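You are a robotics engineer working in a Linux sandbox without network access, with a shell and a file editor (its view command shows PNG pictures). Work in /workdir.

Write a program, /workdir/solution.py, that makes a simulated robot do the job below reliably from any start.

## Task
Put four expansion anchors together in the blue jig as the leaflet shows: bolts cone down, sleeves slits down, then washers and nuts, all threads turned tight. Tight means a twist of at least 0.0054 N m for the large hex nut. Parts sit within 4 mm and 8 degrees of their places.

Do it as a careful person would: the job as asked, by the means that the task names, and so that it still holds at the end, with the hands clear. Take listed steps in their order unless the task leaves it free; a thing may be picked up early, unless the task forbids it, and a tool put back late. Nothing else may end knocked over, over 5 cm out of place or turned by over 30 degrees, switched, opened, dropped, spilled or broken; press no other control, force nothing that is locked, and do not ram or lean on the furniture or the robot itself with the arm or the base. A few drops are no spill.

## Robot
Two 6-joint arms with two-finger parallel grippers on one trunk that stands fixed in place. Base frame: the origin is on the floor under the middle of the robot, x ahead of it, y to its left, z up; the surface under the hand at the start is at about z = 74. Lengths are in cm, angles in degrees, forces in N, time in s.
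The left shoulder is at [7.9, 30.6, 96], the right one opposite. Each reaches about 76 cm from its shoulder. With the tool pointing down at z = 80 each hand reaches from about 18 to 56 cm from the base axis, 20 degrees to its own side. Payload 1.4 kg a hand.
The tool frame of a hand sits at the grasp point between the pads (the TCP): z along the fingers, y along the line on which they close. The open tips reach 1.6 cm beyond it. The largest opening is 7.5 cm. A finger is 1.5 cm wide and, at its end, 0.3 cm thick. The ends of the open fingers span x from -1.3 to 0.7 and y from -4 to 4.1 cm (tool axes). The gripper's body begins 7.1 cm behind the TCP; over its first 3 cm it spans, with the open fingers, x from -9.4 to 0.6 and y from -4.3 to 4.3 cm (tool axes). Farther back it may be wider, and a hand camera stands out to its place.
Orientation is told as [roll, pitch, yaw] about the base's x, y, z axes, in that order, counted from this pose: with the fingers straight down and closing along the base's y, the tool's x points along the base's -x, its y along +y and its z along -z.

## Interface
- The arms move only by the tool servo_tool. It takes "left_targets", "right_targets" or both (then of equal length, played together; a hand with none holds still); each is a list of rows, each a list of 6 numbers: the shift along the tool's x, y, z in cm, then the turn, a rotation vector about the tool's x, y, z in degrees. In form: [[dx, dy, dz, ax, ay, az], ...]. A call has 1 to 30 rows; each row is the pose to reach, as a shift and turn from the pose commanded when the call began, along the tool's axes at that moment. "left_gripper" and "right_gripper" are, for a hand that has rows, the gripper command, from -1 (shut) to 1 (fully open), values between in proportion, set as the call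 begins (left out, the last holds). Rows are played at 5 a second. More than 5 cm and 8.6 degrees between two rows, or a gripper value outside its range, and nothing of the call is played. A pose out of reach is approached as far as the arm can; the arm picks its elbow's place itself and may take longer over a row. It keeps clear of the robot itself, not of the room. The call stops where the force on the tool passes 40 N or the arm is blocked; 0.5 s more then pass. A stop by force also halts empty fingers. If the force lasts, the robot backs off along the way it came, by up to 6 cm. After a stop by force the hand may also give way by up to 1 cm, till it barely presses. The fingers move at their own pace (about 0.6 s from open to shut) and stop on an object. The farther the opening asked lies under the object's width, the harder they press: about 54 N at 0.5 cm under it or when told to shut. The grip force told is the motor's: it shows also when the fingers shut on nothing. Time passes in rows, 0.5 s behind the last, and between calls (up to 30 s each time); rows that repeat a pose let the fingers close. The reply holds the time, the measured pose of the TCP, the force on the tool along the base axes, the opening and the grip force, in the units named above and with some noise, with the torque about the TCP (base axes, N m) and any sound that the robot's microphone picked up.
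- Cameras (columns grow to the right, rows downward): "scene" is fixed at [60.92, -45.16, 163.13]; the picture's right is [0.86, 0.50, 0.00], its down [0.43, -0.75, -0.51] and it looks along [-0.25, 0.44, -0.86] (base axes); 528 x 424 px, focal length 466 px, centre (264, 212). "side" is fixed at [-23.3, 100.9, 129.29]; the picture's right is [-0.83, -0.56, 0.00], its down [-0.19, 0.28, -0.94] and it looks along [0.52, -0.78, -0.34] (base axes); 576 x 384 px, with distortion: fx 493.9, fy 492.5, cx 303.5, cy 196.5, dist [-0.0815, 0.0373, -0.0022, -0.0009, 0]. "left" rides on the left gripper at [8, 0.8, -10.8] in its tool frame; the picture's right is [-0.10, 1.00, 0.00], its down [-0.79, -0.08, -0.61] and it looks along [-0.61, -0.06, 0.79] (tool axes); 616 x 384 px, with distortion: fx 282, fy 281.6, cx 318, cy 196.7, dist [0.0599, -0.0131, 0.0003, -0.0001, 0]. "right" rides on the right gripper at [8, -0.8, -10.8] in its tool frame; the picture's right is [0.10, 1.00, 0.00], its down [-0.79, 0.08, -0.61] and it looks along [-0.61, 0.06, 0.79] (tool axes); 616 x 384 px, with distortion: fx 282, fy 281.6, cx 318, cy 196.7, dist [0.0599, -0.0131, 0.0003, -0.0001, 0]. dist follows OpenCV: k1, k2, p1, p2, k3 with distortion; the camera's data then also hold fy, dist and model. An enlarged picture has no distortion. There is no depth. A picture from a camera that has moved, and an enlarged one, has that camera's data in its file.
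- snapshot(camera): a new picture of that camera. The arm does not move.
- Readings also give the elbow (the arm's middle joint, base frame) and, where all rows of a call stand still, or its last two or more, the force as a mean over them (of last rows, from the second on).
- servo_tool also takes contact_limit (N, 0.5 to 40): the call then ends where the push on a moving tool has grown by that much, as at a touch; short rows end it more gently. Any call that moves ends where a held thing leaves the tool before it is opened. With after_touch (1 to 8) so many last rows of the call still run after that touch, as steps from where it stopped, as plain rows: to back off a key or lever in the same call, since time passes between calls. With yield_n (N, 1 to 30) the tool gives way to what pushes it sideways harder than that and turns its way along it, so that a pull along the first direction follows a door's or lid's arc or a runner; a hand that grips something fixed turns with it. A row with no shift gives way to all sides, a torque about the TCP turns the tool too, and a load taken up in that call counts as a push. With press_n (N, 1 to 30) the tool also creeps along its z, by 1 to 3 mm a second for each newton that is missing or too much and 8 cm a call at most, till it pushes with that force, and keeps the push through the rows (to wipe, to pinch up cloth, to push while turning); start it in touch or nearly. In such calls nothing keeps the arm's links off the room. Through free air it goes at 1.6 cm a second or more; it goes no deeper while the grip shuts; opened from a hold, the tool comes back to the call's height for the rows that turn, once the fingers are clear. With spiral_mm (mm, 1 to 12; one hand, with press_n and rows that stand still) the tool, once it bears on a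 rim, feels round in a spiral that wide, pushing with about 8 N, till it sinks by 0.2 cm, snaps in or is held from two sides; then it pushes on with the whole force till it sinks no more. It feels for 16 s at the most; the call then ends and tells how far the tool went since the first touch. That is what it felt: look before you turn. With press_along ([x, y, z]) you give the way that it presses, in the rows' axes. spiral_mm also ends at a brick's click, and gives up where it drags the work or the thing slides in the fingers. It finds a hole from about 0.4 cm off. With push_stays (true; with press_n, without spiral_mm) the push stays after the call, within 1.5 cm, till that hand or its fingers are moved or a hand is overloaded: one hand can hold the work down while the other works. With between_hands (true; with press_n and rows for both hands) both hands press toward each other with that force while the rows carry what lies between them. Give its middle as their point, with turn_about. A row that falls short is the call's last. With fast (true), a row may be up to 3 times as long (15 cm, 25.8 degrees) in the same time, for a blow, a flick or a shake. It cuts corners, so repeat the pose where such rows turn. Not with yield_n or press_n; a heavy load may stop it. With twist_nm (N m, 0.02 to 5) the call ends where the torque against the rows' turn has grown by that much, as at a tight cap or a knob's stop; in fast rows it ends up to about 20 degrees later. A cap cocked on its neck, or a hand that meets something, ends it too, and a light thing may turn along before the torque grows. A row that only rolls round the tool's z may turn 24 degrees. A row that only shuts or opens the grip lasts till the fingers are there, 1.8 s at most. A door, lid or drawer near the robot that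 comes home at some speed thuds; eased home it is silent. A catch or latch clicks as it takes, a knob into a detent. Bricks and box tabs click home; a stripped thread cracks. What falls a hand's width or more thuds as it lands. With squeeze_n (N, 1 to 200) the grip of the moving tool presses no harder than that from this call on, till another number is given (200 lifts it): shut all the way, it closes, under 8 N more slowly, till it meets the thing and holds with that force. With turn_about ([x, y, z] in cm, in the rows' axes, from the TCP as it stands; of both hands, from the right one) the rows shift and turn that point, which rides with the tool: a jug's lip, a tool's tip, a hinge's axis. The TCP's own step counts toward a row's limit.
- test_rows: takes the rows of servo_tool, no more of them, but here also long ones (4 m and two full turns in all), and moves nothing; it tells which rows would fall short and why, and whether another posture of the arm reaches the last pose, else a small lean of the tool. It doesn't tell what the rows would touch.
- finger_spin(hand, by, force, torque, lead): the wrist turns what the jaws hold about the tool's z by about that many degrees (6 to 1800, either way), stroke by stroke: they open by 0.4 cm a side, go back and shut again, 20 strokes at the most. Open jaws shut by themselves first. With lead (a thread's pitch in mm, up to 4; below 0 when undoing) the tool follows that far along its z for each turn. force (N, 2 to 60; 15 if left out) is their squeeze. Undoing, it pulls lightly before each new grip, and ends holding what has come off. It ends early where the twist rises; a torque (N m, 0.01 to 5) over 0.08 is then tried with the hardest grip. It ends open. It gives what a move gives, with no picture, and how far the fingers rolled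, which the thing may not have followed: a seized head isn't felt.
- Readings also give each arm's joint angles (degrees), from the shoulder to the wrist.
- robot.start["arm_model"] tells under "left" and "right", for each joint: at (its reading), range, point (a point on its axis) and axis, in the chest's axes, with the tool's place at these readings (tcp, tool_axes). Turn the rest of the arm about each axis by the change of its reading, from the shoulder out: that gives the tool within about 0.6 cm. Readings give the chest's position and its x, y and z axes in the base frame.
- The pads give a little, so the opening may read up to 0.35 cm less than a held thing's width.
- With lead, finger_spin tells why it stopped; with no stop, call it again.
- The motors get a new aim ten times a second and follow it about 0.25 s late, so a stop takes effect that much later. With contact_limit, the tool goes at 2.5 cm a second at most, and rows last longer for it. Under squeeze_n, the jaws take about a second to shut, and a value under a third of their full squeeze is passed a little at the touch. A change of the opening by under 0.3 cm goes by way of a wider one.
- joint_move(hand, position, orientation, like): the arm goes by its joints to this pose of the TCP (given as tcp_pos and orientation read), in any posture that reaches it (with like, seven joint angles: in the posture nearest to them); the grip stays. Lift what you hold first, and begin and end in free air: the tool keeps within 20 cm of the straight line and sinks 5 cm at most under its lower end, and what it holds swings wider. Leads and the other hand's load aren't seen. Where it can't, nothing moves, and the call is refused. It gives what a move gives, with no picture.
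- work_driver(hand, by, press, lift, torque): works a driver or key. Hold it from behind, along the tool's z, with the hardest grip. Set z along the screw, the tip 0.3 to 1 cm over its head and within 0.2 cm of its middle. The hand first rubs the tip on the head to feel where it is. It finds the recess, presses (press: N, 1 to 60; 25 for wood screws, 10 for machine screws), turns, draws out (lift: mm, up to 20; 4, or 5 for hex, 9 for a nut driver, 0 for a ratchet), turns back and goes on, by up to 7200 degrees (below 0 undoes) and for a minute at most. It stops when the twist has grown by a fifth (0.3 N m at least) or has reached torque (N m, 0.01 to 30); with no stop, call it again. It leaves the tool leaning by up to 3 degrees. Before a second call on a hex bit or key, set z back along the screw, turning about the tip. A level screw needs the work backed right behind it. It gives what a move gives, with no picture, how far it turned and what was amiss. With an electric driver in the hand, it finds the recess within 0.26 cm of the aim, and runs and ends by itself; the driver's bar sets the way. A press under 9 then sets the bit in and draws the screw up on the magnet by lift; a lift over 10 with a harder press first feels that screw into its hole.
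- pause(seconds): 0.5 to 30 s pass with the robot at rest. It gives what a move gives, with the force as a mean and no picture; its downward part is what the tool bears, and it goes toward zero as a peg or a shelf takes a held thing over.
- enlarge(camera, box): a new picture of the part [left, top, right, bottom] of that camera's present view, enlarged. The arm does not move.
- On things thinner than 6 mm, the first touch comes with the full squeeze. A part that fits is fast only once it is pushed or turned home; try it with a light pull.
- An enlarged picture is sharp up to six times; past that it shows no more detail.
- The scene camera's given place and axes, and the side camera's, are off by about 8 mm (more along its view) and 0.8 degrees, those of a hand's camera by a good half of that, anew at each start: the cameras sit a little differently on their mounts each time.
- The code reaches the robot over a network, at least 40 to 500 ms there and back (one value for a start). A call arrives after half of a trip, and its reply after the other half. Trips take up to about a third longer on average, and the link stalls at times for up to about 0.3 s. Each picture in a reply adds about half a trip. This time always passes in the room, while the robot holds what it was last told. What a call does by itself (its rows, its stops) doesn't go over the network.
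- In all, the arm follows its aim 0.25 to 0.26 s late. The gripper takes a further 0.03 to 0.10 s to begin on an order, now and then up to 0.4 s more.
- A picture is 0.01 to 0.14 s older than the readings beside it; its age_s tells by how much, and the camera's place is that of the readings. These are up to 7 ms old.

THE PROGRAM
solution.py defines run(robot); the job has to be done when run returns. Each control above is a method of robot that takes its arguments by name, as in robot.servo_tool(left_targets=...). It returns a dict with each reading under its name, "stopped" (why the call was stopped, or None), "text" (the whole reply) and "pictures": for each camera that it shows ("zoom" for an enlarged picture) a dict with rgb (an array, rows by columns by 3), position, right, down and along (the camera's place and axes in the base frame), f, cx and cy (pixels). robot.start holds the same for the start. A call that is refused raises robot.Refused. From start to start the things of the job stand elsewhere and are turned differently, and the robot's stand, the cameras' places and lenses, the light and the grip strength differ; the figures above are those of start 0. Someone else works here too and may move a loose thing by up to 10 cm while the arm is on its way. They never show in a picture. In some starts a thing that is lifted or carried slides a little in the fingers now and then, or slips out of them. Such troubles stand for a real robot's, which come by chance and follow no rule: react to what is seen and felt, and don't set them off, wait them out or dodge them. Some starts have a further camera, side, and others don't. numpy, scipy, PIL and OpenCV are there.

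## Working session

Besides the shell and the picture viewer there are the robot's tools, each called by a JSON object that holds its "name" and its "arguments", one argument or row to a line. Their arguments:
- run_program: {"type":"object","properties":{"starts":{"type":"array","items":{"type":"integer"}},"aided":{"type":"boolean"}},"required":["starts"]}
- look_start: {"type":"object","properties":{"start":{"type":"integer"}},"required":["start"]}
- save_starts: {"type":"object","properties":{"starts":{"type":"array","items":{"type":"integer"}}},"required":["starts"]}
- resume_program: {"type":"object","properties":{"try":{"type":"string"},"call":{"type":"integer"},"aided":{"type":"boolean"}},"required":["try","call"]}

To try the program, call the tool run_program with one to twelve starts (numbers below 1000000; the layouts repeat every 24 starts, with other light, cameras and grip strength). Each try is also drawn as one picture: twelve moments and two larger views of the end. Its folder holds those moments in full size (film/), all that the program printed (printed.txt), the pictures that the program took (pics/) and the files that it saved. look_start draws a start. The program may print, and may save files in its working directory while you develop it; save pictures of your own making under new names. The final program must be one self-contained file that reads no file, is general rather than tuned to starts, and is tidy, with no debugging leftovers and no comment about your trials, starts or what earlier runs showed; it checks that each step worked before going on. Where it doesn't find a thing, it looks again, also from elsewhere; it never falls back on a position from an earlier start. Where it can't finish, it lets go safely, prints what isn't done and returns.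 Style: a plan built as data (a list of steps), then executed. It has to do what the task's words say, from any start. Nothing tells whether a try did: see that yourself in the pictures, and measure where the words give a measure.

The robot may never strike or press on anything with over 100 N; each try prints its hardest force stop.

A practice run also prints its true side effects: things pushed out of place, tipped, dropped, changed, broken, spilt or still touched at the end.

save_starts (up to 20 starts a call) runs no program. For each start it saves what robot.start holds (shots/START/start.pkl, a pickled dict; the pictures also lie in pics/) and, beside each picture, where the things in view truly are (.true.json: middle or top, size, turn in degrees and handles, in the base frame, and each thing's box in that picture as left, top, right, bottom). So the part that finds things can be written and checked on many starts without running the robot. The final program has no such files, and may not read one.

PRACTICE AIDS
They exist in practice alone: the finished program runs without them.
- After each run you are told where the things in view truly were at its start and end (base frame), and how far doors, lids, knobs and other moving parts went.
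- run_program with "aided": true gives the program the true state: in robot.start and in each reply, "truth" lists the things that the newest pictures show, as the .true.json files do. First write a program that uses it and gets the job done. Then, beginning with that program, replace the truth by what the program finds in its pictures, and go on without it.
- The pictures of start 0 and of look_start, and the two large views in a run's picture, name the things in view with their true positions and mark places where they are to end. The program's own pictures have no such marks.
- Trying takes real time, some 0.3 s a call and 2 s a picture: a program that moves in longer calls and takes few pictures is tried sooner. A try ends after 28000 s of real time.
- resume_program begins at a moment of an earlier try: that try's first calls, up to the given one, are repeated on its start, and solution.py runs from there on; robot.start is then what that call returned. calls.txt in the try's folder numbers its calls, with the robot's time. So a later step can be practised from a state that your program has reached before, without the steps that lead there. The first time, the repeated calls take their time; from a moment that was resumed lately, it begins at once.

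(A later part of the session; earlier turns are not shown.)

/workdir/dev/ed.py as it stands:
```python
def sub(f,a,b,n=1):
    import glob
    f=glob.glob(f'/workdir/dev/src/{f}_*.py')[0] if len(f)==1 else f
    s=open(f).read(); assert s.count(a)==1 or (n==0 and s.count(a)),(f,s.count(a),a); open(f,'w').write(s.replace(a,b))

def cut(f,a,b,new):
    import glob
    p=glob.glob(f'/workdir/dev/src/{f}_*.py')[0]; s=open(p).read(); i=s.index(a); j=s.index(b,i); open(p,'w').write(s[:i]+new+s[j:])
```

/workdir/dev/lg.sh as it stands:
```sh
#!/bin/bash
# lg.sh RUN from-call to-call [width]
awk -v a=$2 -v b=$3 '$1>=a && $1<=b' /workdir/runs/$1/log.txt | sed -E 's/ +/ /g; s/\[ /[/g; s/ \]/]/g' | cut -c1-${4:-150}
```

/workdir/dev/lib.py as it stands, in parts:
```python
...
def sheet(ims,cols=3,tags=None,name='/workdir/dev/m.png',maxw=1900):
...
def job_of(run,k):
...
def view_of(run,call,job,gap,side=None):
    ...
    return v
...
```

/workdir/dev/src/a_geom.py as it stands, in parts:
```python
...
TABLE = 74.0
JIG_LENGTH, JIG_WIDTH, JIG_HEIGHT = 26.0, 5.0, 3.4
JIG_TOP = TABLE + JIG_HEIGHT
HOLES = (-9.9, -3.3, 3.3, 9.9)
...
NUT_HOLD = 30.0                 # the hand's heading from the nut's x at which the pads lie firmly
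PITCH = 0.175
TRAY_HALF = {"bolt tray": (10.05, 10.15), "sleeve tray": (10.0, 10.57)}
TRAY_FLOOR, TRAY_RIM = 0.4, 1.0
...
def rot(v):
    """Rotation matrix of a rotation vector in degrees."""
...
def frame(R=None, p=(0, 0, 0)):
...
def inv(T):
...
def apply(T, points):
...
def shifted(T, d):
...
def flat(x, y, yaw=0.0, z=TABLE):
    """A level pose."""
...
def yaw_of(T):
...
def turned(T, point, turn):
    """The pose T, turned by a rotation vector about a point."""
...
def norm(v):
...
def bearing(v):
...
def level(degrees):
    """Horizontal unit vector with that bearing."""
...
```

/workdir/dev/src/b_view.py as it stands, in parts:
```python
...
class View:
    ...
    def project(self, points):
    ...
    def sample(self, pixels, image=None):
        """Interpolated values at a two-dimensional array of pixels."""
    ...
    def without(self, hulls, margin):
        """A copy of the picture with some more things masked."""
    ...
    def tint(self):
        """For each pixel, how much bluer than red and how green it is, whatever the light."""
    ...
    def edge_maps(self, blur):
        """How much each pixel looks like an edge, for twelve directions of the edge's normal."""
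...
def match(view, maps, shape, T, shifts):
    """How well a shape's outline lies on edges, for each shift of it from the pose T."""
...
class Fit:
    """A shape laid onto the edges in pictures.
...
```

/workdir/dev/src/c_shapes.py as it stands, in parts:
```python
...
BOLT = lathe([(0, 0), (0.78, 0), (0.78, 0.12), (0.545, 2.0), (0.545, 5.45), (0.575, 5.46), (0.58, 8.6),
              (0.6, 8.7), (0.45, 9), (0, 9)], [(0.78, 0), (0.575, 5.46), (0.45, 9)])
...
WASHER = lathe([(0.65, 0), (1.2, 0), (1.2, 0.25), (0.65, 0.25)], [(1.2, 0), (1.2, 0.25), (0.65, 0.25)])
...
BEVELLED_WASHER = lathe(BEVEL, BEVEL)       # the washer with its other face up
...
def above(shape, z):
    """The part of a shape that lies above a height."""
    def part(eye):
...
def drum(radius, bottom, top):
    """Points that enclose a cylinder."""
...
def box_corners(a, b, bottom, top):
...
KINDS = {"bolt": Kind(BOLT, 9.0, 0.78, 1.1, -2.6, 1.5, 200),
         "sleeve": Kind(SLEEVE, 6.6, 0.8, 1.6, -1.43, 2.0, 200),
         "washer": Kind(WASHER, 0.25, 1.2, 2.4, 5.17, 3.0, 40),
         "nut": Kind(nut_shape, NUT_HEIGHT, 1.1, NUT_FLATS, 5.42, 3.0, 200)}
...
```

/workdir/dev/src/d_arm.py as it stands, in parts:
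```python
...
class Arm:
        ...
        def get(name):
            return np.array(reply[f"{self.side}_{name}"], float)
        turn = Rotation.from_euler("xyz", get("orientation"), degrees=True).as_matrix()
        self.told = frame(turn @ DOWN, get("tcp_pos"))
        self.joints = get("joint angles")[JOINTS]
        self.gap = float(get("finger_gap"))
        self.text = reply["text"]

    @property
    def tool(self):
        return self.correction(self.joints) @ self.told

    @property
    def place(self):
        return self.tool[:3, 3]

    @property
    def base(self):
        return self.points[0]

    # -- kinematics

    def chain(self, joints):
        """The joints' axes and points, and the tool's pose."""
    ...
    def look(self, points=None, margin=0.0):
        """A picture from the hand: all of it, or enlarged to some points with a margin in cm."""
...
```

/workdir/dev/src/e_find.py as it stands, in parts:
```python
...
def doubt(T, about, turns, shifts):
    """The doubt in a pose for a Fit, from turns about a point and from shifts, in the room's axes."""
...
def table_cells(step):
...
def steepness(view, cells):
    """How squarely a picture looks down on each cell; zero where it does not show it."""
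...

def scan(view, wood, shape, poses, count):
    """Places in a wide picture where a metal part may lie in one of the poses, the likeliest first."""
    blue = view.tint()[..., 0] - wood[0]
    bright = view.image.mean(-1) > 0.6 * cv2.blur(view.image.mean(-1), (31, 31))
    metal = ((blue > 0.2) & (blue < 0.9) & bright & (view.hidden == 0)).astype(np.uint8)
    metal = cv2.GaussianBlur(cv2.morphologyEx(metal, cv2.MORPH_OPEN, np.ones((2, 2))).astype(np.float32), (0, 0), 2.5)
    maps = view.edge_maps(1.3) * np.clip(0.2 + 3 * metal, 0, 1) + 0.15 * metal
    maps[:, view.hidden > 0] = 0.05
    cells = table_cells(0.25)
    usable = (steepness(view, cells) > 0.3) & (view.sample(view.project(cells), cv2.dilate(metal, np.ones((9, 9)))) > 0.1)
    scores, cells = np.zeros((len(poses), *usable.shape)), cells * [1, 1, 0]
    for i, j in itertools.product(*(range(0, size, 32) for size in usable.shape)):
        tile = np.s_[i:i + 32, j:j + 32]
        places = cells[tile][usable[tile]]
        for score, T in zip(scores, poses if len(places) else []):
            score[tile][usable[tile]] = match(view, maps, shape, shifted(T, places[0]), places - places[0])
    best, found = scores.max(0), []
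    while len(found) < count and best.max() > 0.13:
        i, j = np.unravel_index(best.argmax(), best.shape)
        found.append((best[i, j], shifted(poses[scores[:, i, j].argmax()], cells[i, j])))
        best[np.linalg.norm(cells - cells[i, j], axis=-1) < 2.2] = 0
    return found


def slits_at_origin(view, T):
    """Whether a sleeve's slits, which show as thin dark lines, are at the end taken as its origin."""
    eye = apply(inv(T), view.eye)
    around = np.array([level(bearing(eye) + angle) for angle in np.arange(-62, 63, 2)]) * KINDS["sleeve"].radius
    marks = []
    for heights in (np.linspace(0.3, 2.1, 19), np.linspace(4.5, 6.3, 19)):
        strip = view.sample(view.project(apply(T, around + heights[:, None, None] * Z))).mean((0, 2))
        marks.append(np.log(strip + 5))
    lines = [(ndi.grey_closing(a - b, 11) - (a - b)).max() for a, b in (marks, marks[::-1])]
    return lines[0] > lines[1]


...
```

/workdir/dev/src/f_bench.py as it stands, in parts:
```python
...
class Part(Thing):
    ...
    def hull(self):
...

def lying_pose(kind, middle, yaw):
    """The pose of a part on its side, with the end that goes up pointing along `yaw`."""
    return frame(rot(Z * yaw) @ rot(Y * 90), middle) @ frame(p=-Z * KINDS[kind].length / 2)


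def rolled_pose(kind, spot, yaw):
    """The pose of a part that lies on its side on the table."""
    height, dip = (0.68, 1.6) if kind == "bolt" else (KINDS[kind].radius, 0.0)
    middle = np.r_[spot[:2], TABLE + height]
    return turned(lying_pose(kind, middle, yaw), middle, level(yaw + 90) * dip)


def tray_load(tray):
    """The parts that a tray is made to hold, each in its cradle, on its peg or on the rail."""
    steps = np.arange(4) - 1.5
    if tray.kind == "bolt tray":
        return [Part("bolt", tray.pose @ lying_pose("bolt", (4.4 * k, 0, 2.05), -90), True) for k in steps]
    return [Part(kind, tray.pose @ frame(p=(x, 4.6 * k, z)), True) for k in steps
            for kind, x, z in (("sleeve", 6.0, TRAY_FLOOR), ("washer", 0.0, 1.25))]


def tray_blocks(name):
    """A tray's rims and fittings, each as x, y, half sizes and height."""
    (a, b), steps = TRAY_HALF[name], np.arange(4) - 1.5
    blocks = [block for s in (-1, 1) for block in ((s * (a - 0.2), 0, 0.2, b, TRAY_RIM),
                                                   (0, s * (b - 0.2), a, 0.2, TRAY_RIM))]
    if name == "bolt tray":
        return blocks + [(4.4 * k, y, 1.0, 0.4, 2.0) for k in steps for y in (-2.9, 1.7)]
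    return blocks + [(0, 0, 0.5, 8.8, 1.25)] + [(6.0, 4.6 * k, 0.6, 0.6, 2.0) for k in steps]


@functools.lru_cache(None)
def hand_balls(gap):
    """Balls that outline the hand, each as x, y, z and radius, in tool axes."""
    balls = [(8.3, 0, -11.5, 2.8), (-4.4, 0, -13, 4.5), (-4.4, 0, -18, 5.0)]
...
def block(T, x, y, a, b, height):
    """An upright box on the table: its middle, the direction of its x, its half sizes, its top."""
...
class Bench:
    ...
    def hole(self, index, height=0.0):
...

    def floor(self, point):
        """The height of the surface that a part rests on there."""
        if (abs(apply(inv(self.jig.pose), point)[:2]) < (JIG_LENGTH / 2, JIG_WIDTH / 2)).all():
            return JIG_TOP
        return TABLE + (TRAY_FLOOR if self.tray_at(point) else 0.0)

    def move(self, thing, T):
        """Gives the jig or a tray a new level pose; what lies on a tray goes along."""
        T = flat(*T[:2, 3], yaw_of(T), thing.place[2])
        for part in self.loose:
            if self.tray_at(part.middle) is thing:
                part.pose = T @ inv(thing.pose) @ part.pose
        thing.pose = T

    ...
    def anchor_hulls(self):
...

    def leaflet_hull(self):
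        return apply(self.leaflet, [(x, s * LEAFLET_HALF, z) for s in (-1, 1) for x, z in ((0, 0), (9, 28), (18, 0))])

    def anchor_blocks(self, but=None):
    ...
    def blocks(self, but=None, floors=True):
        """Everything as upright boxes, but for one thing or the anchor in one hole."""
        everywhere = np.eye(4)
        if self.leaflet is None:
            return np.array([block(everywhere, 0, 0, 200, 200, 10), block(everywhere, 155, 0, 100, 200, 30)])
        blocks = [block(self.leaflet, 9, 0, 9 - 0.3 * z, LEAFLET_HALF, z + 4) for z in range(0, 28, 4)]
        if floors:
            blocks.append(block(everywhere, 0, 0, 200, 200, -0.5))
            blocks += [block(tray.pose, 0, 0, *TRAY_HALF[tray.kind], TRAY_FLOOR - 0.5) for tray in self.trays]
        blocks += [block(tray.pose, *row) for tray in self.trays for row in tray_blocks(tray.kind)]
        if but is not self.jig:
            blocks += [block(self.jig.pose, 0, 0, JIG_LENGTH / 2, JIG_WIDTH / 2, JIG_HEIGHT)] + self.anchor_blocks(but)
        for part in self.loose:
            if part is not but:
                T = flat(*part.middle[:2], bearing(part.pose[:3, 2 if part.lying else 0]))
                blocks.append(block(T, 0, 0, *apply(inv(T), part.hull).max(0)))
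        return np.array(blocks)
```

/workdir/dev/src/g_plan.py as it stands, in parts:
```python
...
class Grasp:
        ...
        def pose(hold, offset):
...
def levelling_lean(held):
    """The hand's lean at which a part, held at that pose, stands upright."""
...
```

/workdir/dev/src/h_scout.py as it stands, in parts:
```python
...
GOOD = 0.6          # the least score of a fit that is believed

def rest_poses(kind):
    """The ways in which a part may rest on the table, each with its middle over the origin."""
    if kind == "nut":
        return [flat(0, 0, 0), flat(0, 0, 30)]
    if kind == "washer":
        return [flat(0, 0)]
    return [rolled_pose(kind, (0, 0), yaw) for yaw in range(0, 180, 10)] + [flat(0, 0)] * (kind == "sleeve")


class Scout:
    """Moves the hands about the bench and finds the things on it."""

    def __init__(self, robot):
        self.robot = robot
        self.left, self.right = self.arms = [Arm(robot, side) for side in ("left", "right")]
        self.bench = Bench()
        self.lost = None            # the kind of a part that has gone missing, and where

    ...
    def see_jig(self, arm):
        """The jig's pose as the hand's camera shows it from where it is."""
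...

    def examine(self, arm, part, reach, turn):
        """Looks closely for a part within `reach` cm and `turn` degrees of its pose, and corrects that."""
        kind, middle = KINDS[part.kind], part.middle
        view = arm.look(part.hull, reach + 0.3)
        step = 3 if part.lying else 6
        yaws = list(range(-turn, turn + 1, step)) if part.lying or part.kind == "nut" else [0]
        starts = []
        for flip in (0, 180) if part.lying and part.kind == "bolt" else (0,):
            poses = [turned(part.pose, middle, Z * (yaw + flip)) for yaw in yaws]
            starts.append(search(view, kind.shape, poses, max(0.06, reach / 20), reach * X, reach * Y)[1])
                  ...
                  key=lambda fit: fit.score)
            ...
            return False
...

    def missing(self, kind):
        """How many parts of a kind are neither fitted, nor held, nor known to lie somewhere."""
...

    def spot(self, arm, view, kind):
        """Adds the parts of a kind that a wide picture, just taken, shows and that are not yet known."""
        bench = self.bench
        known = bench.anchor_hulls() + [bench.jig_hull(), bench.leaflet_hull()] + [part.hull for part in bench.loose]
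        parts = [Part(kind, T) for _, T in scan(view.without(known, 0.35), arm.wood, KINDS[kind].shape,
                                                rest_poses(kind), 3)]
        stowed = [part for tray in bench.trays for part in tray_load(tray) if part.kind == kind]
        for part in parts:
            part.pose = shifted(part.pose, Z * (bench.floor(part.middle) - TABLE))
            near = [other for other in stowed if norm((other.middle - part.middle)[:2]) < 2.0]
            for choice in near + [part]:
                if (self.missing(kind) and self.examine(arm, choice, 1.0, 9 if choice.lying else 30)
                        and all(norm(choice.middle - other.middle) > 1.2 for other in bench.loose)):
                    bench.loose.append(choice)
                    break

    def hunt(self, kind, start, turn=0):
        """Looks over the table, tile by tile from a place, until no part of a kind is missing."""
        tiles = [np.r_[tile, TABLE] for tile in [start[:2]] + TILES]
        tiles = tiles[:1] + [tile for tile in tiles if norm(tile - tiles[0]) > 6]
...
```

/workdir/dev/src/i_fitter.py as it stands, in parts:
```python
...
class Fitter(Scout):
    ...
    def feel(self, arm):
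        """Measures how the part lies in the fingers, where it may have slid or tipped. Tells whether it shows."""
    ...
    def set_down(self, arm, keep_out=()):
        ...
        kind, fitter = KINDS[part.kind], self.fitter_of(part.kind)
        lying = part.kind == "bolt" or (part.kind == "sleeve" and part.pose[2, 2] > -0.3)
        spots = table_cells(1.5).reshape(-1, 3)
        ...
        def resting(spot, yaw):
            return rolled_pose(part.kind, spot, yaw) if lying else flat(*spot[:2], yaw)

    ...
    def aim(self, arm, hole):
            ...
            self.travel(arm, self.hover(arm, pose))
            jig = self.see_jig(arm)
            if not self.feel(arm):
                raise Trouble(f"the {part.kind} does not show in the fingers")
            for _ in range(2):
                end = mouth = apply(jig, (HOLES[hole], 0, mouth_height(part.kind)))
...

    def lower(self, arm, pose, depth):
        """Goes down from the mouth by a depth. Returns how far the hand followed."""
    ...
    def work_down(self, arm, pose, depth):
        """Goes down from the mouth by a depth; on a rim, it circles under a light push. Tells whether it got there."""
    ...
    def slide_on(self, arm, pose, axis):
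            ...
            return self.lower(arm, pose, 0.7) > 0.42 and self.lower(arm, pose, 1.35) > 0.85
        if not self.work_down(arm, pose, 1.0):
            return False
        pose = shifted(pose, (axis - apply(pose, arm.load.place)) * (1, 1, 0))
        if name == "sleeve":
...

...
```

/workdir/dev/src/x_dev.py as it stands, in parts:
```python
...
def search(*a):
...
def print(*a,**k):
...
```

```bash
cd /workdir; grep -h "see<see_jig" runs/022_start2[78]/log.txt | awk '{print $1,$5,$6,$8,$9,$10,$11,$12,$13,$14,$15}' | sed 's/  */ /g' | head -70; grep -h "refit<see" runs/022_start28/log.txt | sed -E 's/ +/ /g; s/\[ /[/g' | tail -32 | cut -c1-100
```

```text
 112 222s fit#52 refit<see 0.96 n182 at [25.77 -2.19 77.38] yaw -89 tilt 0.2 s0.53
 114 225s fit#53 refit<see 0.87 n209 at [25.85 -1.98 77.46] yaw 91 tilt 0.8 s0.51
 116 229s fit#54 refit<see 0.91 n252 at [25.75 -2.02 77.53] yaw 91 tilt 0.5 s0.58
 119 244s fit#55 refit<see 0.79 n239 at [25.86 -1.31 77.35] yaw 92 tilt 0.7 s0.57
 121 248s fit#56 refit<see 0.86 n247 at [25.77 -1.31 77.45] yaw 92 tilt 0.2 s0.58
 123 252s fit#57 refit<see 0.84 n292 at [25.85 -1.38 77.41] yaw 92 tilt 0.5 s0.64
 137 286s fit#62 refit<see 1.00 n36 at [25.85 -2.1 77.33] yaw 91 tilt 0.1 s0.22
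 158 322s fit#69 refit<see 1.00 n73 at [25.82 -2.18 77.31] yaw 91 tilt 0.1 s0.29
 179 356s fit#76 refit<see 1.00 n86 at [25.92 -2.17 77.34] yaw 92 tilt 0.1 s0.36
 200 390s fit#83 refit<see 0.99 n106 at [26.19 -2.07 77.37] yaw 92 tilt 0.2 s0.41
 222 429s fit#88 refit<see 0.99 n143 at [25.61 -1.85 77.47] yaw 92 tilt 0.8 s0.46
 245 467s fit#95 refit<see 1.00 n103 at [25.59 -1.48 77.28] yaw 92 tilt 0.1 s0.42
 268 505s fit#102 refit<see 0.99 n71 at [25.63 -1.72 77.28] yaw 92 tilt 0.1 s0.32
 291 542s fit#109 refit<see 1.00 n41 at [25.77 -1.95 77.35] yaw 92 tilt 0.0 s0.24
 314 578s fit#116 refit<see 0.98 n93 at [25.73 -2.05 77.21] yaw 91 tilt 0.3 s0.38
 336 610s fit#124 refit<see 0.95 n78 at [25.77 -2.56 77.16] yaw 91 tilt 0.3 s0.36
 358 643s fit#132 refit<see 1.00 n61 at [25.79 -1.92 77.25] yaw 91 tilt 0.0 s0.35
 367 654s fit#136 refit<see 1.00 n59 at [25.78 -1.86 77.25] yaw 91 tilt 0.2 s0.35
 376 664s fit#140 refit<see 1.00 n59 at [25.78 -2.06 77.24] yaw 91 tilt 0.2 s0.35
 385 675s fit#144 refit<see 1.00 n59 at [25.81 -2.02 77.24] yaw 91 tilt 0.2 s0.35
 407 709s fit#152 refit<see 0.99 n93 at [25.78 -2.05 77.19] yaw 92 tilt 0.5 s0.38
 420 730s fit#159 refit<see 1.00 n50 at [40.74 -18.75 73.99] yaw -0 tilt 0.1 s0.34
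 430 749s fit#161 refit<see 0.99 n150 at [25.59 -2. 77.48] yaw 92 tilt 0.8 s0.51
 444 772s fit#164 refit<see 0.99 n82 at [25.62 -1.97 77.33] yaw 92 tilt 0.3 s0.37
 514 962s fit#180 refit<see 0.99 n152 at [25.6 -1.99 77.43] yaw 92 tilt 0.7 s0.51
 528 985s fit#183 refit<see 1.00 n63 at [25.64 -1.8 77.39] yaw 92 tilt 0.1 s0.33
 578 1133s fit#195 refit<see 0.99 n112 at [25.68 -1.92 77.28] yaw 92 tilt 0.4 s0.42
 592 1156s fit#198 refit<see 0.92 n91 at [25.75 -1.96 77.37] yaw 92 tilt 0.1 s0.36
 644 1309s fit#210 refit<see 0.97 n153 at [25.92 -2.28 77.44] yaw 91 tilt 0.3 s0.48
 659 1337s fit#213 refit<see 0.97 n144 at [26.1 -2.03 77.39] yaw 92 tilt 0.4 s0.49
 699 1466s fit#223 refit<see 1.00 n100 at [25.69 -2.16 77.3 ] yaw 91 tilt 0.1 s0.50
 714 1498s fit#224 refit<see 1.00 n100 at [35.57 17.9 77.37] yaw 147 tilt 0.2 s0.49
```

```bash
cd /workdir; cat > dev/t27.py <<'E'
exec(open('/workdir/dev/lib.py').read())
ims=[];tags=[]
for run,calls in(('023_start5',(159,164,174)),('023_start6',(158,163,168))):
    job=job_of(run,3)
    for c in calls:
        v=view_of(run,c,job,0.4); ims.append(v.rgb); tags.append(f'{run} {c}')
sheet(ims,3,tags)
E
python3 dev/t27.py; grep -h "DROP" runs/023_start[56]/log.txt; grep -h "scan" runs/023_start[56]/log.txt | head -50
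```

```text
 115   282s PRINT DROP bolt at [39.41 22.57 79.15]
 115   282s DROP bolt at [39.41 22.57 79.15]
 155   367s PRINT DROP sleeve at [ 39.04 -10.32  85.43]
 155   367s DROP sleeve at [ 39.04 -10.32  85.43]
 229   490s PRINT DROP washer at [ 42.31 -14.2   83.75]
 229   490s DROP washer at [ 42.31 -14.2   83.75]
 274   567s PRINT DROP nut at [ 37.52 -20.23  78.85]
 274   567s DROP nut at [ 37.52 -20.23  78.85]
 115   253s PRINT DROP bolt at [40.79 21.46 82.73]
 115   253s DROP bolt at [40.79 21.46 82.73]
 154   326s PRINT DROP sleeve at [ 40.7  -10.19  80.72]
 154   326s DROP sleeve at [ 40.7  -10.19  80.72]
 272   493s PRINT DROP washer at [ 37.6  -10.2   79.77]
 272   493s DROP washer at [ 37.6  -10.2   79.77]
 320   565s PRINT DROP nut at [ 34.91 -24.82  82.05]
 320   565s DROP nut at [ 34.91 -24.82  82.05]
  57   150s  scan 0.70[33.75  0.  ] 0.48[47.  14.5] 0.45[48. 19.]
  62   156s  scan 0.27[17.25 24.  ] 0.26[17.25 21.75] 0.26[15.75  1.5 ]
  67   163s  scan 0.14[51.25  1.5 ]
  70   169s  scan 0.67[ 37.75 -20.  ] 0.17[ 69.   -42.75] 0.16[ 72.75 -33.25]
 119   291s  scan 0.43[39.75 19.5 ] 0.32[39.75 21.75] 0.32[39.5  17.25]
 159   373s  scan 0.33[ 56.5  -18.05] 0.27[37.45  3.25] 0.25[39.7   3.25]
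 164   379s  scan 0.28[44.45  3.  ] 0.27[36.45  3.25] 0.27[41.7  3. ]
 169   386s  scan 0.40[14.5 23.2] 0.39[14.5 16.7] 0.39[14.5  18.95]
 174   394s  scan 0.31[41.45  3.25] 0.30[44.2   3.25] 0.30[ 56.  -15.8]
 179   401s  scan 0.42[ 17.   -13.05] 0.40[ 17.  -10.8] 0.36[ 17.  -15.3]
 233   497s  scan 0.80[ 42.5  -14.25] 0.43[41.   -7.25] 0.17[47.75  3.5 ]
 238   502s  scan 0.81[ 42.5  -14.25] 0.51[40.   -4.75] 0.18[47.75  3.75]
 278   576s  scan 0.64[ 37.5 -20. ] 0.33[41.75  1.5 ] 0.27[42.5  -1.25]
  48   117s  scan 0.64[32.   -1.75] 0.59[38.25  5.5 ] 0.55[39.75 -5.25]
  53   122s  scan 0.70[24.   -1.75] 0.30[17.5  15.75] 0.30[14.75  0.75]
 119   261s  scan 0.50[40.22 17.57] 0.35[40.72 19.82] 0.34[39.97 15.32]
 158   332s  scan 0.32[ 56.75 -17.8 ] 0.29[36.45  3.5 ] 0.28[38.95  3.5 ]
 163   338s  scan 0.29[36.45  3.5 ] 0.28[ 56.43 -16.75] 0.28[41.95  1.75]
 168   344s  scan 0.31[40.95  3.5 ] 0.30[44.7  3.5] 0.29[ 56.25 -15.3 ]
 173   350s  scan 0.47[18.    0.45] 0.43[18.   4.2] 0.41[18.    6.45]
 178   357s  scan 0.52[ 17.5  -14.05] 0.43[ 17.5 -11.8] 0.41[ 17.5 -16.3]
 183   364s  scan 0.25[46.45  3.25] 0.24[47.45  1.25] 0.21[44.2   3.25]
 188   370s  scan 0.30[ 68.38 -46.78] 0.30[ 56.  -12.8] 0.29[ 56.   -15.05]
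 194   379s  scan 0.33[55.18 38.75] 0.32[55.68 41.25] 0.31[56.43 45.25]
 199   385s  scan 0.29[53.12 38.15] 0.28[54.18 41.  ] 0.27[17.5   9.45]
 204   391s  scan 0.28[54.93 39.5 ] 0.24[59.39 46.35] 0.19[54.43 37.  ]
 209   397s  scan 0.30[47.5  59.93] 0.30[50.   59.43] 0.29[45.   60.43]
 214   402s  scan 0.40[17.5  55.45] 0.38[17.75 63.2 ] 0.38[17.75 68.2 ]
 219   409s  scan 0.31[55.68 42.25] 0.28[56.18 44.5 ] 0.28[56.75 58.18]
 276   500s  scan 0.87[ 37.75 -10.25] 0.30[37.75 -4.25] 0.22[40. -8.]
 281   505s  scan 0.15[57.25 -8.75] 0.14[55.  2.] 0.14[48.5  4. ]
 286   509s  scan 0.82[ 38. -10.] 0.30[15.75  1.5 ] 0.29[17.5  7. ]
 324   570s  scan 0.61[ 35.   -24.75] 0.31[40.25 -8.5 ] 0.30[37.  -4.5]
```

View /workdir/dev/m.png

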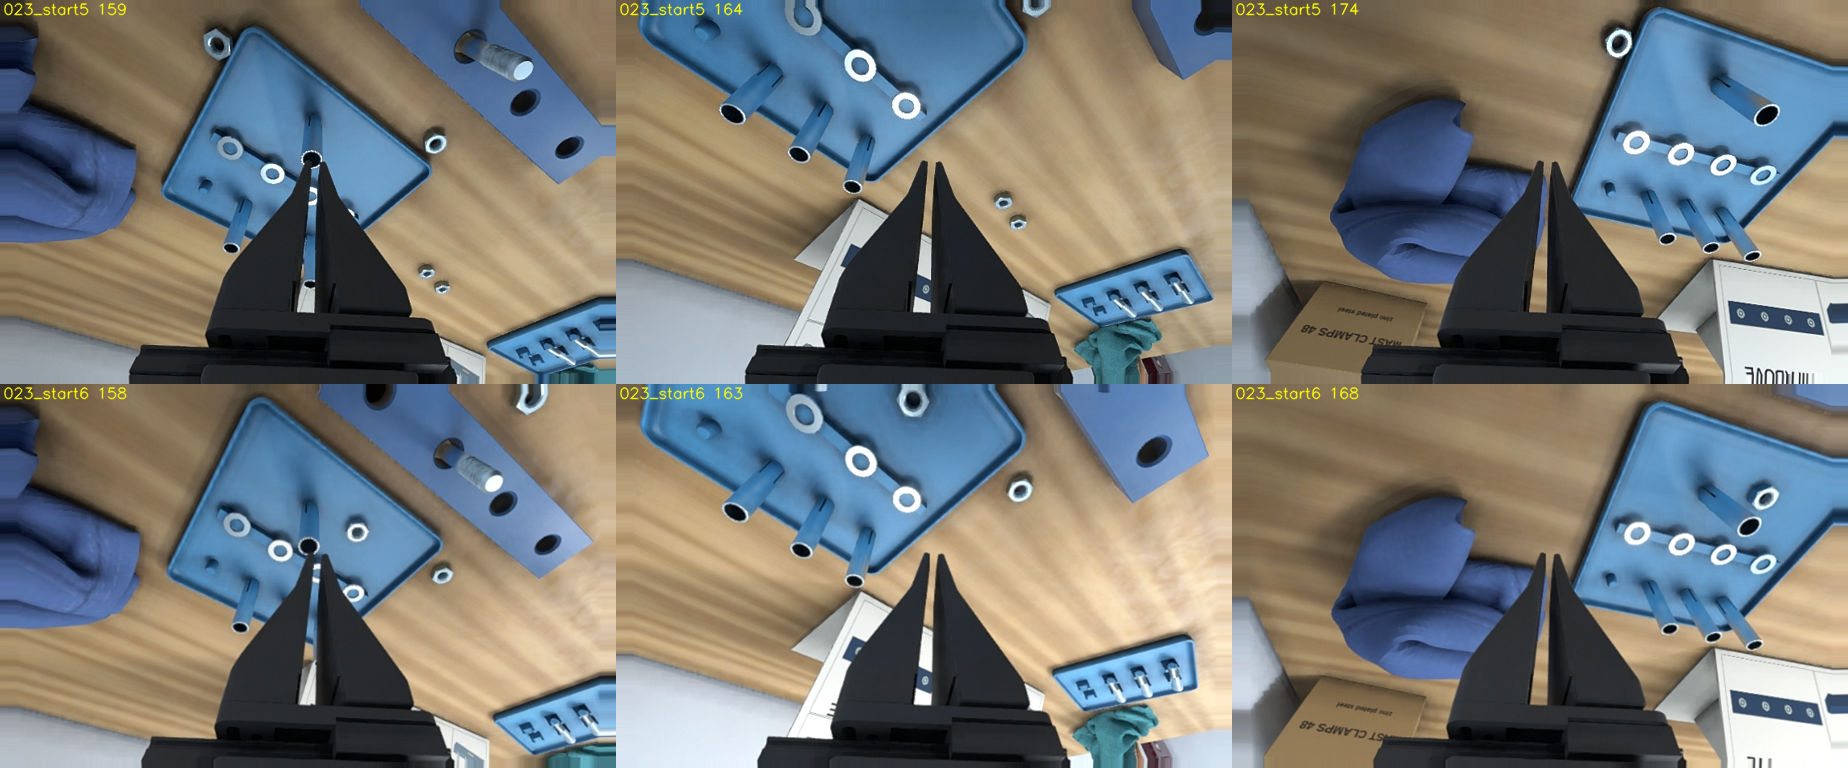

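```bash
cd /workdir; python3 - <<'E'
exec(open('dev/ed.py').read())
sub('i','''            jig = self.see_jig(arm)
            if not self.feel(arm):''','''            jig = self.see_jig(arm)
            if part.kind != "bolt":     # heights are known better than the jig's outline tells them
                jig = self.bench.jig.pose
            if not self.feel(arm):''')
sub('i','''        if not self.work_down(arm, pose, 1.0):
            return False
''','''        if not (self.work_down(arm, pose, 1.0) if name == "bolt" else self.lower(arm, pose, 1.1) > 0.6):
            return False
''')
sub('a','PITCH = 0.175\n','')
E
grep -h "lower ->" runs/022_start2[78]/log.txt runs/023_start[56]/log.txt | awk '{printf "%s:%s ",$1,$5}'; echo; ls runs/023_start5; grep -h -A12 "put right" runs/022_start28/log.txt | head -5; bash dev/lg.sh 022_start28 215 235
```

```text
109:0.85 110:2.28 130:0.89 131:2.39 151:0.89 152:2.48 172:1.01 173:2.55 195:0.88 197:7.66 218:1.01 220:7.67 241:0.79 243:7.62 270:0.77 272:7.47 293:0.60 294:1.16 315:0.68 316:1.23 337:0.65 338:1.12 359:0.68 360:1.26 382:-0.11 386:-0.09 459:-0.08 463:-0.11 526:0.02 530:0.09 590:-0.08 594:0.00 142:0.87 143:2.52 163:0.93 164:2.54 184:0.94 185:2.59 205:0.93 206:2.60 228:0.94 230:7.74 251:0.98 253:7.71 274:0.95 276:7.72 297:0.91 299:7.77 320:0.71 321:1.09 342:0.65 343:1.09 364:-0.09 373:-0.09 382:-0.13 391:0.64 392:1.06 413:0.66 414:1.04 436:0.02 440:0.10 520:0.04 524:0.10 584:-0.14 588:-0.01 650:-0.14 654:-0.13 140:0.88 141:2.39 198:-0.22 200:-0.22 202:-0.23 204:-0.23 213:0.98 215:7.59 258:0.47 259:1.13 300:-0.02 304:0.11 139:1.03 140:2.42 241:-0.23 243:-0.23 245:-0.22 247:-0.23 256:0.95 258:7.60 305:0.66 306:1.20 343:-0.09 347:-0.06 
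calls.txt
ck00.pkl
ck01.pkl
ck02.pkl
ck03.pkl
ck04.pkl
ck05.pkl
ck06.pkl
ck99.pkl
film
film.png
fits
log.txt
pics
printed.txt
solution.py
 220   423s put right 0
 220   423s  fly right [ 26.75 -12.46  92.08]h120l20 None
 222   429s  fit#88 refit<see 0.99 n143 at [25.61 -1.85 77.47] yaw 92 tilt 0.8 s0.46
 223   429s  fit#89 held_fit<feel 0.95 n87 at [ 26.54 -12.01  85.91] yaw 120 tilt 0.7 s0.44
 223   429s  felt True shift [ 0.06 -0.01 -0.11] turn [ 0.21  0.74 -0.08] at [ 1.64 -0.01  6.  ]
 215 416s fit#87 examine<pick 0.89 n123 at [46.88 -25.73 74.16] yaw -0 tilt 0.1 s0.53
 216 417s . line<descend 3 to [46.28 -25.73 82.73] off [-0. 0.06 0.1] 0.1deg F [0.3 -0.2 0.2] g3.25 
 217 419s . line<descend 4 to [46.28 -25.73 80.88] off [-0.01 -0.02 -0.] 0.1deg F [-0.2 1.4 -0.3] g3.25 
 218 420s . line<descend 2 to [46.28 -25.73 80.43] off [-0.01 -0. 0.01] 0.1deg F [-0.3 0.2 0.] g3.25 
 219 421s grip 0.0 -> 1.52 at [46.32 -25.77 80.42] lag [-0.05 -0.09 -0.25]
 220 423s . line<pick 4 to [46.28 -25.73 83.43] off [-0.34 -0.1 -0.61] 0.5deg F [-0.3 0.3 -0.2] g1.52 
 220 423s put right 0
 220 423s fly right [26.75 -12.46 92.08]h120l20 None
 222 429s fit#88 refit<see 0.99 n143 at [25.61 -1.85 77.47] yaw 92 tilt 0.8 s0.46
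 223 429s fit#89 held_fit<feel 0.95 n87 at [26.54 -12.01 85.91] yaw 120 tilt 0.7 s0.44
 223 429s felt True shift [0.06 -0.01 -0.11] turn [0.21 0.74 -0.08] at [1.64 -0.01 6.]
 224 429s fit#90 bolt_end<aim 0.88 n34 at [25.97 -11.8 74.75] yaw 92 tilt 0.8 s0.49
 224 429s aim -> ([26.21 -12.41 89.94]h120l21, [25.61 -1.85 77.47]h-88l-1)
 225 431s . line<descend 3 to [26.21 -12.41 91.14] off [0.06 -0.09 -0.05] 0.2deg F [0.5 1.1 -0.4] g1.52 
 226 432s . line<descend 2 to [26.21 -12.41 90.64] off [0.05 -0.09 0.05] 0.2deg F [0.8 0.5 0.2] g1.52 
 227 433s . line<descend 2 to [26.21 -12.41 90.24] off [0.02 -0.04 0.06] 0.2deg F [0.8 -0.3 1.] g1.52 
 228 435s . line<lower 5 to [26.21 -12.41 88.94] off [0. -0.01 0.06] 0.1deg F [0.6 0.7 0.2] g1.52 
 228 435s lower -> 0.94
 229 437s . line<slide_on 5 to [26.2 -12.25 84.04] off [-0.09 -0.02 0.07] 0.1deg F [-1. -0.5 0.8] g1.52 
 230 439s . line<lower 6 to [26.2 -12.25 82.11] off [-0.06 -0.04 0.09] 0.2deg F [0. -0.4 0.2] g1.52 
 230 439s lower -> 7.74
 230 439s slide_on -> True
 230 439s release right
 231 440s grip 3.0 -> 3.04 at [26.12 -12.2 82.23] lag [-0.09 0.13 -0.03]
 232 442s . line<release 5 to [26.12 -12.2 86.77] off [-0.12 0.02 -0.15] 0.3deg F [0.7 0.8 -0.6] g3.04 
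 233 442s fit#91 bolt_end<seated 0.88 n34 at [25.83 -11.73 74.75] yaw 92 tilt 0.8 s0.45
 233 442s fit#92 seated<put 0.85 n41 at [25.86 -11.78 75.92] yaw 0 tilt 0.0 s0.39
 233 442s seated -> True
 233 442s ===== step 7 ('fit', 'sleeve', 1) real 790 cpu 75
 233 442s pick sleeve@[46.81 -21.07 77.7] 1
 233 442s choose -> grasp(right [46.23 -21.22 80.67]h15l20 gap 3.2 cost 0.3)
 233 442s fly right [46.23 -21.22 86.67]h15l20 3.20
 235 449s fit#93 examine<find_part 0.84 n117 at [46.9 -21.14 74.19] yaw -0 tilt 0.1 s0.55
 235 449s choose -> grasp(right [46.33 -21.29 80.46]h15l20 gap 3.2 cost 0.0)
```

```bash
cd /workdir; cat > dev/t27.py <<'E'
exec(open('/workdir/dev/lib.py').read())
ims=[];tags=[]
for run,calls in(('023_start5',(233,238,278)),('023_start6',(276,286,324))):
    job=job_of(run,3)
    for c in calls:
        v=view_of(run,c,job,0.4); ims.append(v.rgb); tags.append(f'{run} {c}')
sheet(ims,3,tags)
E
python3 dev/t27.py
```

```text
(no output)
```

View /workdir/dev/m.png

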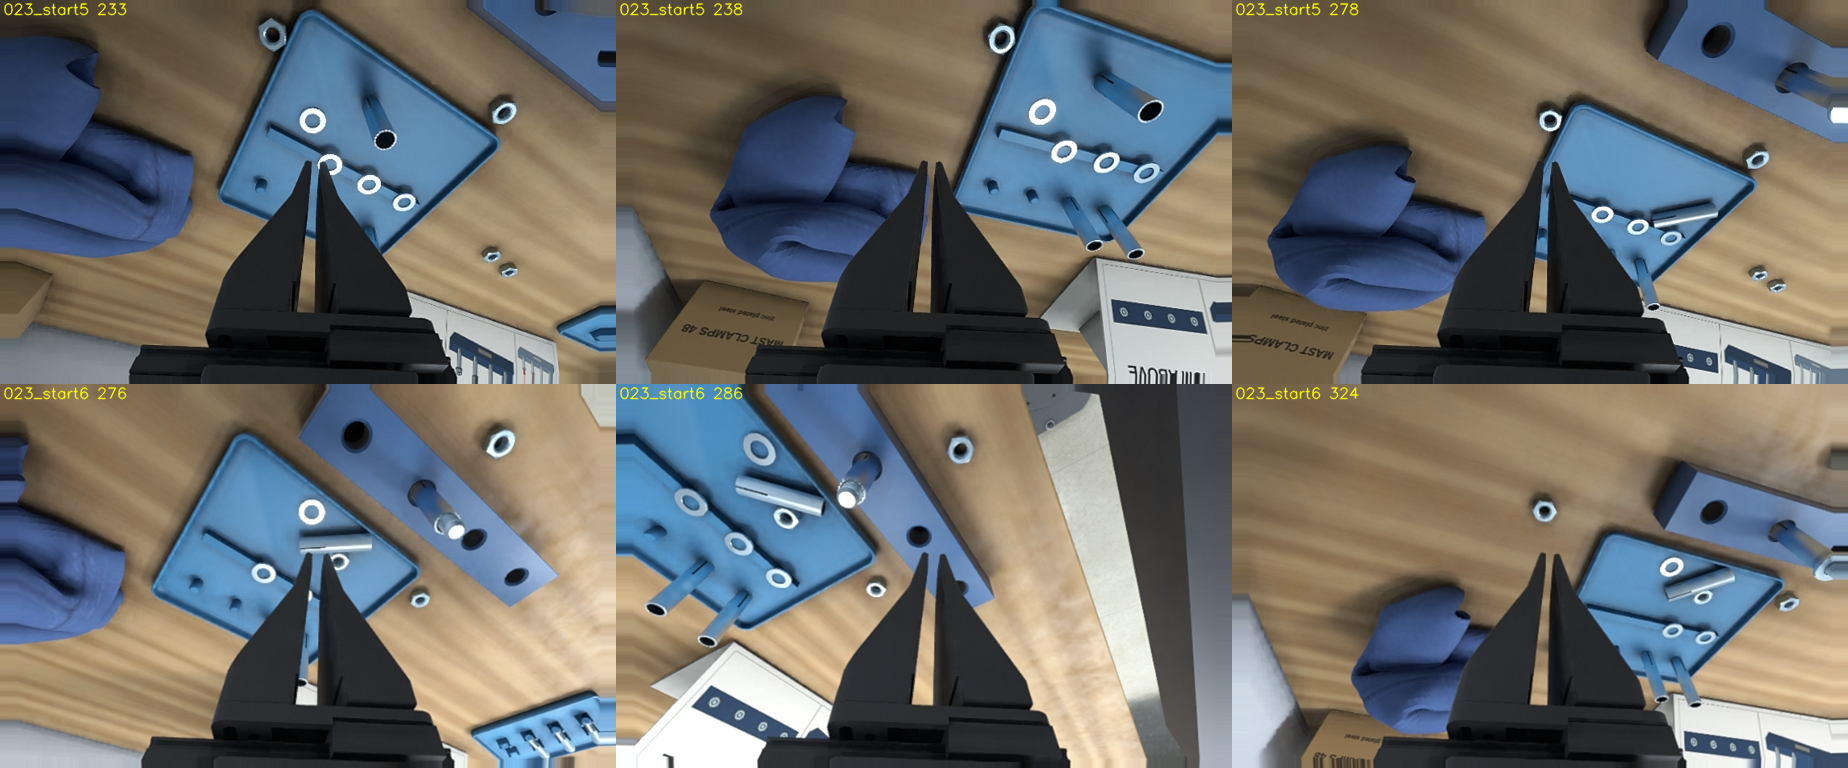

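```bash
cd /workdir; python3 - <<'E'
exec(open('dev/ed.py').read())
cut('e','def scan(view','def slits_at_origin','''def metal_map(view, wood):
    """How much of the picture about each pixel is bright steel, or the black inside of a tube."""
    blue, light = view.tint()[..., 0] - wood[0], view.image.mean(-1)
    steel = (blue > 0.2) & (blue < 0.9) & (light > 0.6 * cv2.blur(light, (31, 31)))
    bore = light < 0.3 * cv2.morphologyEx(light, cv2.MORPH_CLOSE, np.ones((35, 35), np.uint8))
    metal = cv2.morphologyEx((steel & (view.hidden == 0)).astype(np.uint8), cv2.MORPH_OPEN, np.ones((2, 2)))
    metal |= cv2.morphologyEx((bore & (view.hidden == 0)).astype(np.uint8), cv2.MORPH_OPEN, np.ones((7, 7)))
    return cv2.GaussianBlur(metal.astype(np.float32), (0, 0), 2.5)


def scan(view, wood, kind, poses, cells, count):
    """Poses at which a wide picture may show a part, the likeliest first.

    The part is sought in some poses about the origin, carried to each of some cells.
    """
    metal = metal_map(view, wood)
    maps = view.edge_maps(1.3) * np.clip(0.2 + 3 * metal, 0, 1) + 0.15 * metal
    maps[:, view.hidden > 0] = 0.05
    near, scores = cv2.dilate(metal, np.ones((9, 9))), np.zeros((len(poses), *cells.shape[:2]))
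    for score, T in zip(scores, poses):
        top = apply(T, Z * kind.length)[2]
        shape = above(kind.shape, top - 1.5) if top > 3 else kind.shape
        usable = (steepness(view, cells + Z * top) > 0.3) & (view.sample(view.project(cells + Z * top), near) > 0.1)
        for i, j in itertools.product(*(range(0, size, 32) for size in usable.shape)):
            tile = np.s_[i:i + 32, j:j + 32]
            places = cells[tile][usable[tile]]
            if len(places):
                score[tile][usable[tile]] = match(view, maps, shape, shifted(T, places[0]), places - places[0])
    best, found = scores.max(0), []
    while len(found) < count and best.max() > 0.2:
        i, j = np.unravel_index(best.argmax(), best.shape)
        found.append((best[i, j], shifted(poses[scores[:, i, j].argmax()], cells[i, j])))
        best[np.linalg.norm(cells - cells[i, j], axis=-1) < 1.5 + kind.length / 2] = 0
    return found


''')
cut('f','def lying_pose','def tray_load','''def lying_pose(kind, middle, yaw):
    """The pose of a part on its side, with the end that goes up pointing along `yaw`."""
    return frame(rot(Z * yaw) @ rot(Y * 90) @ rot(Z * 30), middle) @ frame(p=-Z * KINDS[kind].length / 2)


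def rolled_pose(kind, spot, yaw):
    """The pose of a part that lies on its side on a spot."""
    height, dip = (0.68, 1.6) if kind == "bolt" else (KINDS[kind].width / 2, 0.0)
    middle = np.add(spot, Z * height)
    return turned(lying_pose(kind, middle, yaw), middle, level(yaw + 90) * dip)


def rest_poses(kind):
    """The ways in which a part may rest on a level surface, over the origin."""
    standing = {"bolt": (), "nut": (0, 30)}.get(kind, (0,))
    lying = {"washer": (), "nut": range(0, 180, 20)}.get(kind, range(0, 180, 10))
    return [flat(0, 0, yaw, 0) for yaw in standing] + [rolled_pose(kind, (0, 0, 0), yaw) for yaw in lying]


def propped_poses(part, floor, eye):
    """Poses in which a part leans on something, all on one line of sight."""
    kind, middle, axis = KINDS[part.kind], part.middle, part.pose[:3, 2]
    if part.lying:
        poses = [turned(lying_pose(part.kind, middle, bearing(axis) + yaw), middle, level(bearing(axis) + 90) * dip)
                 for yaw in range(-12, 13, 3) for dip in (-24, -16, -8, 8, 16, 24)]
    else:
        poses = [turned(flat(*middle[:2], yaw, middle[2] - kind.length / 2), middle, level(way) * tilt)
                 for yaw in ((0, 20, 40) if part.kind == "nut" else (0,))
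                 for way in range(0, 360, 30) for tilt in (14, 28, 42)]
    sight = (eye - middle) / (eye - middle)[2]
    return [shifted(T, sight * (floor - Part(part.kind, T).hull[:, 2].min())) for T in poses]


''')
cut('f','    def floor(self','    def move(self','''    def floor(self, points):
        """The height of the surface that a part rests on at some points."""
        heights = TABLE
        for thing, half, top in ([(tray, TRAY_HALF[tray.kind], TABLE + TRAY_FLOOR) for tray in self.trays]
                                 + [(self.jig, (JIG_LENGTH / 2, JIG_WIDTH / 2), JIG_TOP)]):
            heights = np.where((abs(apply(inv(thing.pose), points)[..., :2]) < half).all(-1), top, heights)
        return heights[()]

''')
sub('f','''    def leaflet_hull(self):''','''    def rim_hulls(self):
        return [apply(tray.pose, box_corners(a, b, 0, top) + (x, y, 0))
                for tray in self.trays for x, y, a, b, top in tray_blocks(tray.kind)[:4]]

    def leaflet_hull(self):''')
sub('f','''            blocks += [block(self.jig.pose, 0, 0, JIG_LENGTH / 2, JIG_WIDTH / 2, JIG_HEIGHT)] + self.anchor_blocks(but)''',
'''            top = JIG_HEIGHT - 0.5 * (isinstance(but, Part) and self.floor(but.middle) == JIG_TOP)
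            blocks += [block(self.jig.pose, 0, 0, JIG_LENGTH / 2, JIG_WIDTH / 2, top)] + self.anchor_blocks(but)''')
sub('f','''    @property
    def lying(self):
        return abs(self.pose[2, 2]) < 0.6
''','''    @property
    def lying(self):
        return abs(self.pose[2, 2]) < 0.55

    @property
    def tilted(self):
        return self.pose[2, 2] < 0.99
''')
cut('h','def rest_poses','class Scout','')
cut('h','    def examine(self','    def missing(self','''    def examine(self, arm, part, reach, turn, least=GOOD):
        """Looks closely for a part within `reach` cm and `turn` degrees of its pose, and corrects that."""
        kind = KINDS[part.kind]
        view = arm.look(part.hull, reach + 0.3)

        def best_fit(poses, tilt, lift):
            fits = []
            for shape, flip in {"bolt": ((BOLT, 0), (BOLT, 180)),
                                "washer": ((WASHER, 0), (BEVELLED_WASHER, 0))}.get(part.kind, ((kind.shape, 0),)):
                T = search(view, shape, [T @ frame(rot(X * flip), Z * kind.length * bool(flip)) for T in poses],
                           max(0.06, reach / 20), reach * X, reach * Y)[1]
                root = doubt(T, apply(T, Z * kind.length / 2), (tilt * X, tilt * Y, 5 * Z), (0.4 * X, 0.4 * Y, lift * Z))
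                fits.append(Fit(view, shape, T, root, (9, 7, 5, 4, 3, 2, 2) if part.lying else (5, 4, 3, 2, 2)))
            return max(fits, key=lambda fit: fit.score * (fit.count >= 25))

        yaws = range(-turn, turn + 1, 3 if part.lying else 6) if part.tilted or part.kind == "nut" else [0]
        fit = best_fit([turned(part.pose, part.middle, Z * yaw) for yaw in yaws], 1.5 if part.tilted else 0.5, 0.15)
        if fit.score < 0.75 and not part.stowed and (part.lying or part.kind != "sleeve"):
            other = best_fit(propped_poses(part, self.bench.floor(part.middle), view.eye), 4.0, 0.3)
            fit = other if other.score > fit.score + 0.12 else fit
        if fit.score < least or fit.count < 25:
            return False
        part.pose = fit.pose
        if not part.tilted:
            part.pose = flat(*fit.place[:2], yaw_of(fit.pose), fit.place[2])
        if part.lying and part.kind == "sleeve" and not slits_at_origin(view, part.pose):
            part.pose = part.pose @ frame(rot(X * 180), Z * kind.length)
        return True

''')
cut('h','    def spot(self','    def hunt(self','''    def spot(self, arm, view, kind):
        """Adds the parts of a kind that a wide picture, just taken, shows and that are not yet known."""
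        bench, cells = self.bench, table_cells(0.25)
        known = (bench.anchor_hulls() + [bench.hole(k) + drum(0.7, 0, 0) for k in range(len(HOLES))]
                 + [bench.leaflet_hull()] + [part.hull for part in bench.loose])
        if KINDS[kind].length > 3:
            known += bench.rim_hulls()
        cells = cells[cells[:, 0, 0] > bench.front + 2]
        cells[..., 2] = bench.floor(cells)
        stowed = [part for tray in bench.trays for part in tray_load(tray) if part.kind == kind]
        for _, T in scan(view.without(known, 0.35), arm.wood, KINDS[kind], rest_poses(kind), cells, 3):
            part = Part(kind, T)
            for choice in [other for other in stowed if norm((other.middle - part.middle)[:2]) < 1.5] + [part]:
                if (self.missing(kind) and self.examine(arm, choice, 1.0, 12 if choice.lying else 30)
                        and all(norm(choice.middle - other.middle) > 1.2 for other in bench.loose)):
                    bench.loose.append(choice)
                    break

''')
sub('i','''            return rolled_pose(part.kind, spot, yaw) if lying else flat(*spot[:2], yaw)''','''            return rolled_pose(part.kind, (*spot[:2], TABLE), yaw) if lying else flat(*spot[:2], yaw)''')
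sub('i','''        lying = part.kind == "bolt" or (part.kind == "sleeve" and part.pose[2, 2] > -0.3)''','''        lying = part.kind == "bolt" or (part.kind == "sleeve" and not -20 < levelling_lean(part.pose) < 50)''')
E
grep -n "front" dev/src/*.py | head -20; python3 - <<'E'
exec(open('/workdir/dev/lib.py').read())
for run in ('022_start27','022_start28','023_start5','023_start6'):
    print(run, job_of(run,2).bench.front)
E
cat shots/5/pics/*scene.true.json | head -c 1500
```

```text
dev/src/e_find.py:130:        """The middle of the leaflet's front foot."""
dev/src/e_find.py:136:    def front(self):
dev/src/f_bench.py:131:        self.jig = self.leaflet = self.front = None
dev/src/g_plan.py:153:                        points[..., 0].min(1) - max(bench.front - 5, 12), rows[:, 0] - bench.front - 4], 0)
dev/src/h_scout.py:182:        bench.trays, bench.leaflet, bench.front = trays, leaflet, table.front()
dev/src/h_scout.py:241:        cells = cells[cells[:, 0, 0] > bench.front + 2]
dev/src/i_fitter.py:138:        spots = spots[(spots[:, 0] > max(bench.front + 5, 24)) & (abs(spots[:, 1]) < 36)]
022_start27 23.5
022_start28 14.5
023_start5 17.0
023_start6 19.0
{"time_s": 0.0, "things": [{"name": "blue anchor jig", "centre": [32.3, 21.4, 75.7], "size": [26.0, 5.0, 3.4], "yaw": -75.0, "tilt": 0, "foot_top_z": [74.0, 77.4], "box": [249, 193, 376, 242]}, {"name": "large cone bolt", "centre": [39.4, 50.6, 76.0], "size": [1.6, 1.6, 9.0], "yaw": -2.0, "tilt": 90, "foot_top_z": [75.1, 76.9], "box": [406, 298, 450, 325]}, {"name": "long slit sleeve", "centre": [52.3, -1.1, 77.7], "size": [1.6, 1.6, 6.6], "yaw": -90.0, "tilt": 0, "foot_top_z": [74.4, 81.0], "box": [164, 248, 177, 260]}, {"name": "large washer", "centre": [46.3, -1.1, 75.4], "size": [2.4, 2.3, 0.2], "yaw": -90.0, "tilt":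 0, "foot_top_z": [75.3, 75.5], "box": [180, 225, 192, 236]}, {"name": "large cone bolt", "centre": [43.9, 50.5, 76.0], "size": [1.6, 1.6, 9.0], "yaw": 178.0, "tilt": 90, "foot_top_z": [75.1, 76.9], "box": [397, 318, 440, 345]}, {"name": "long slit sleeve", "centre": [52.3, -5.7, 77.7], "size": [1.6, 1.6, 6.6], "yaw": -70.0, "tilt": 0, "foot_top_z": [74.4, 81.0], "box": [143, 238, 158, 250]}, {"name": "large washer", "centre": [46.3, -5.7, 75.4], "size": [2.4, 2.3, 0.2], "yaw": -90.0, "tilt": 0, "foot_top_z": [75.3, 75.5], "box": [161, 215, 173, 226]}, {"name": "large cone bolt", "centre": [48.2, 50.3, 76.0], "size": [1.6, 1.6, 9.0], "yaw": -2.0, "tilt": 90, "foot_top_z": [75.1, 76.9], "box": [388, 338, 432, 365]}, {"name": "long slit sleeve", "centre": [52.3, -10.3, 77.7], "size": [1.6, 1.6, 6.6], "yaw": -50.0, "tilt": 0, "foot_top_z": [74.4, 81.0], "box": [1
```

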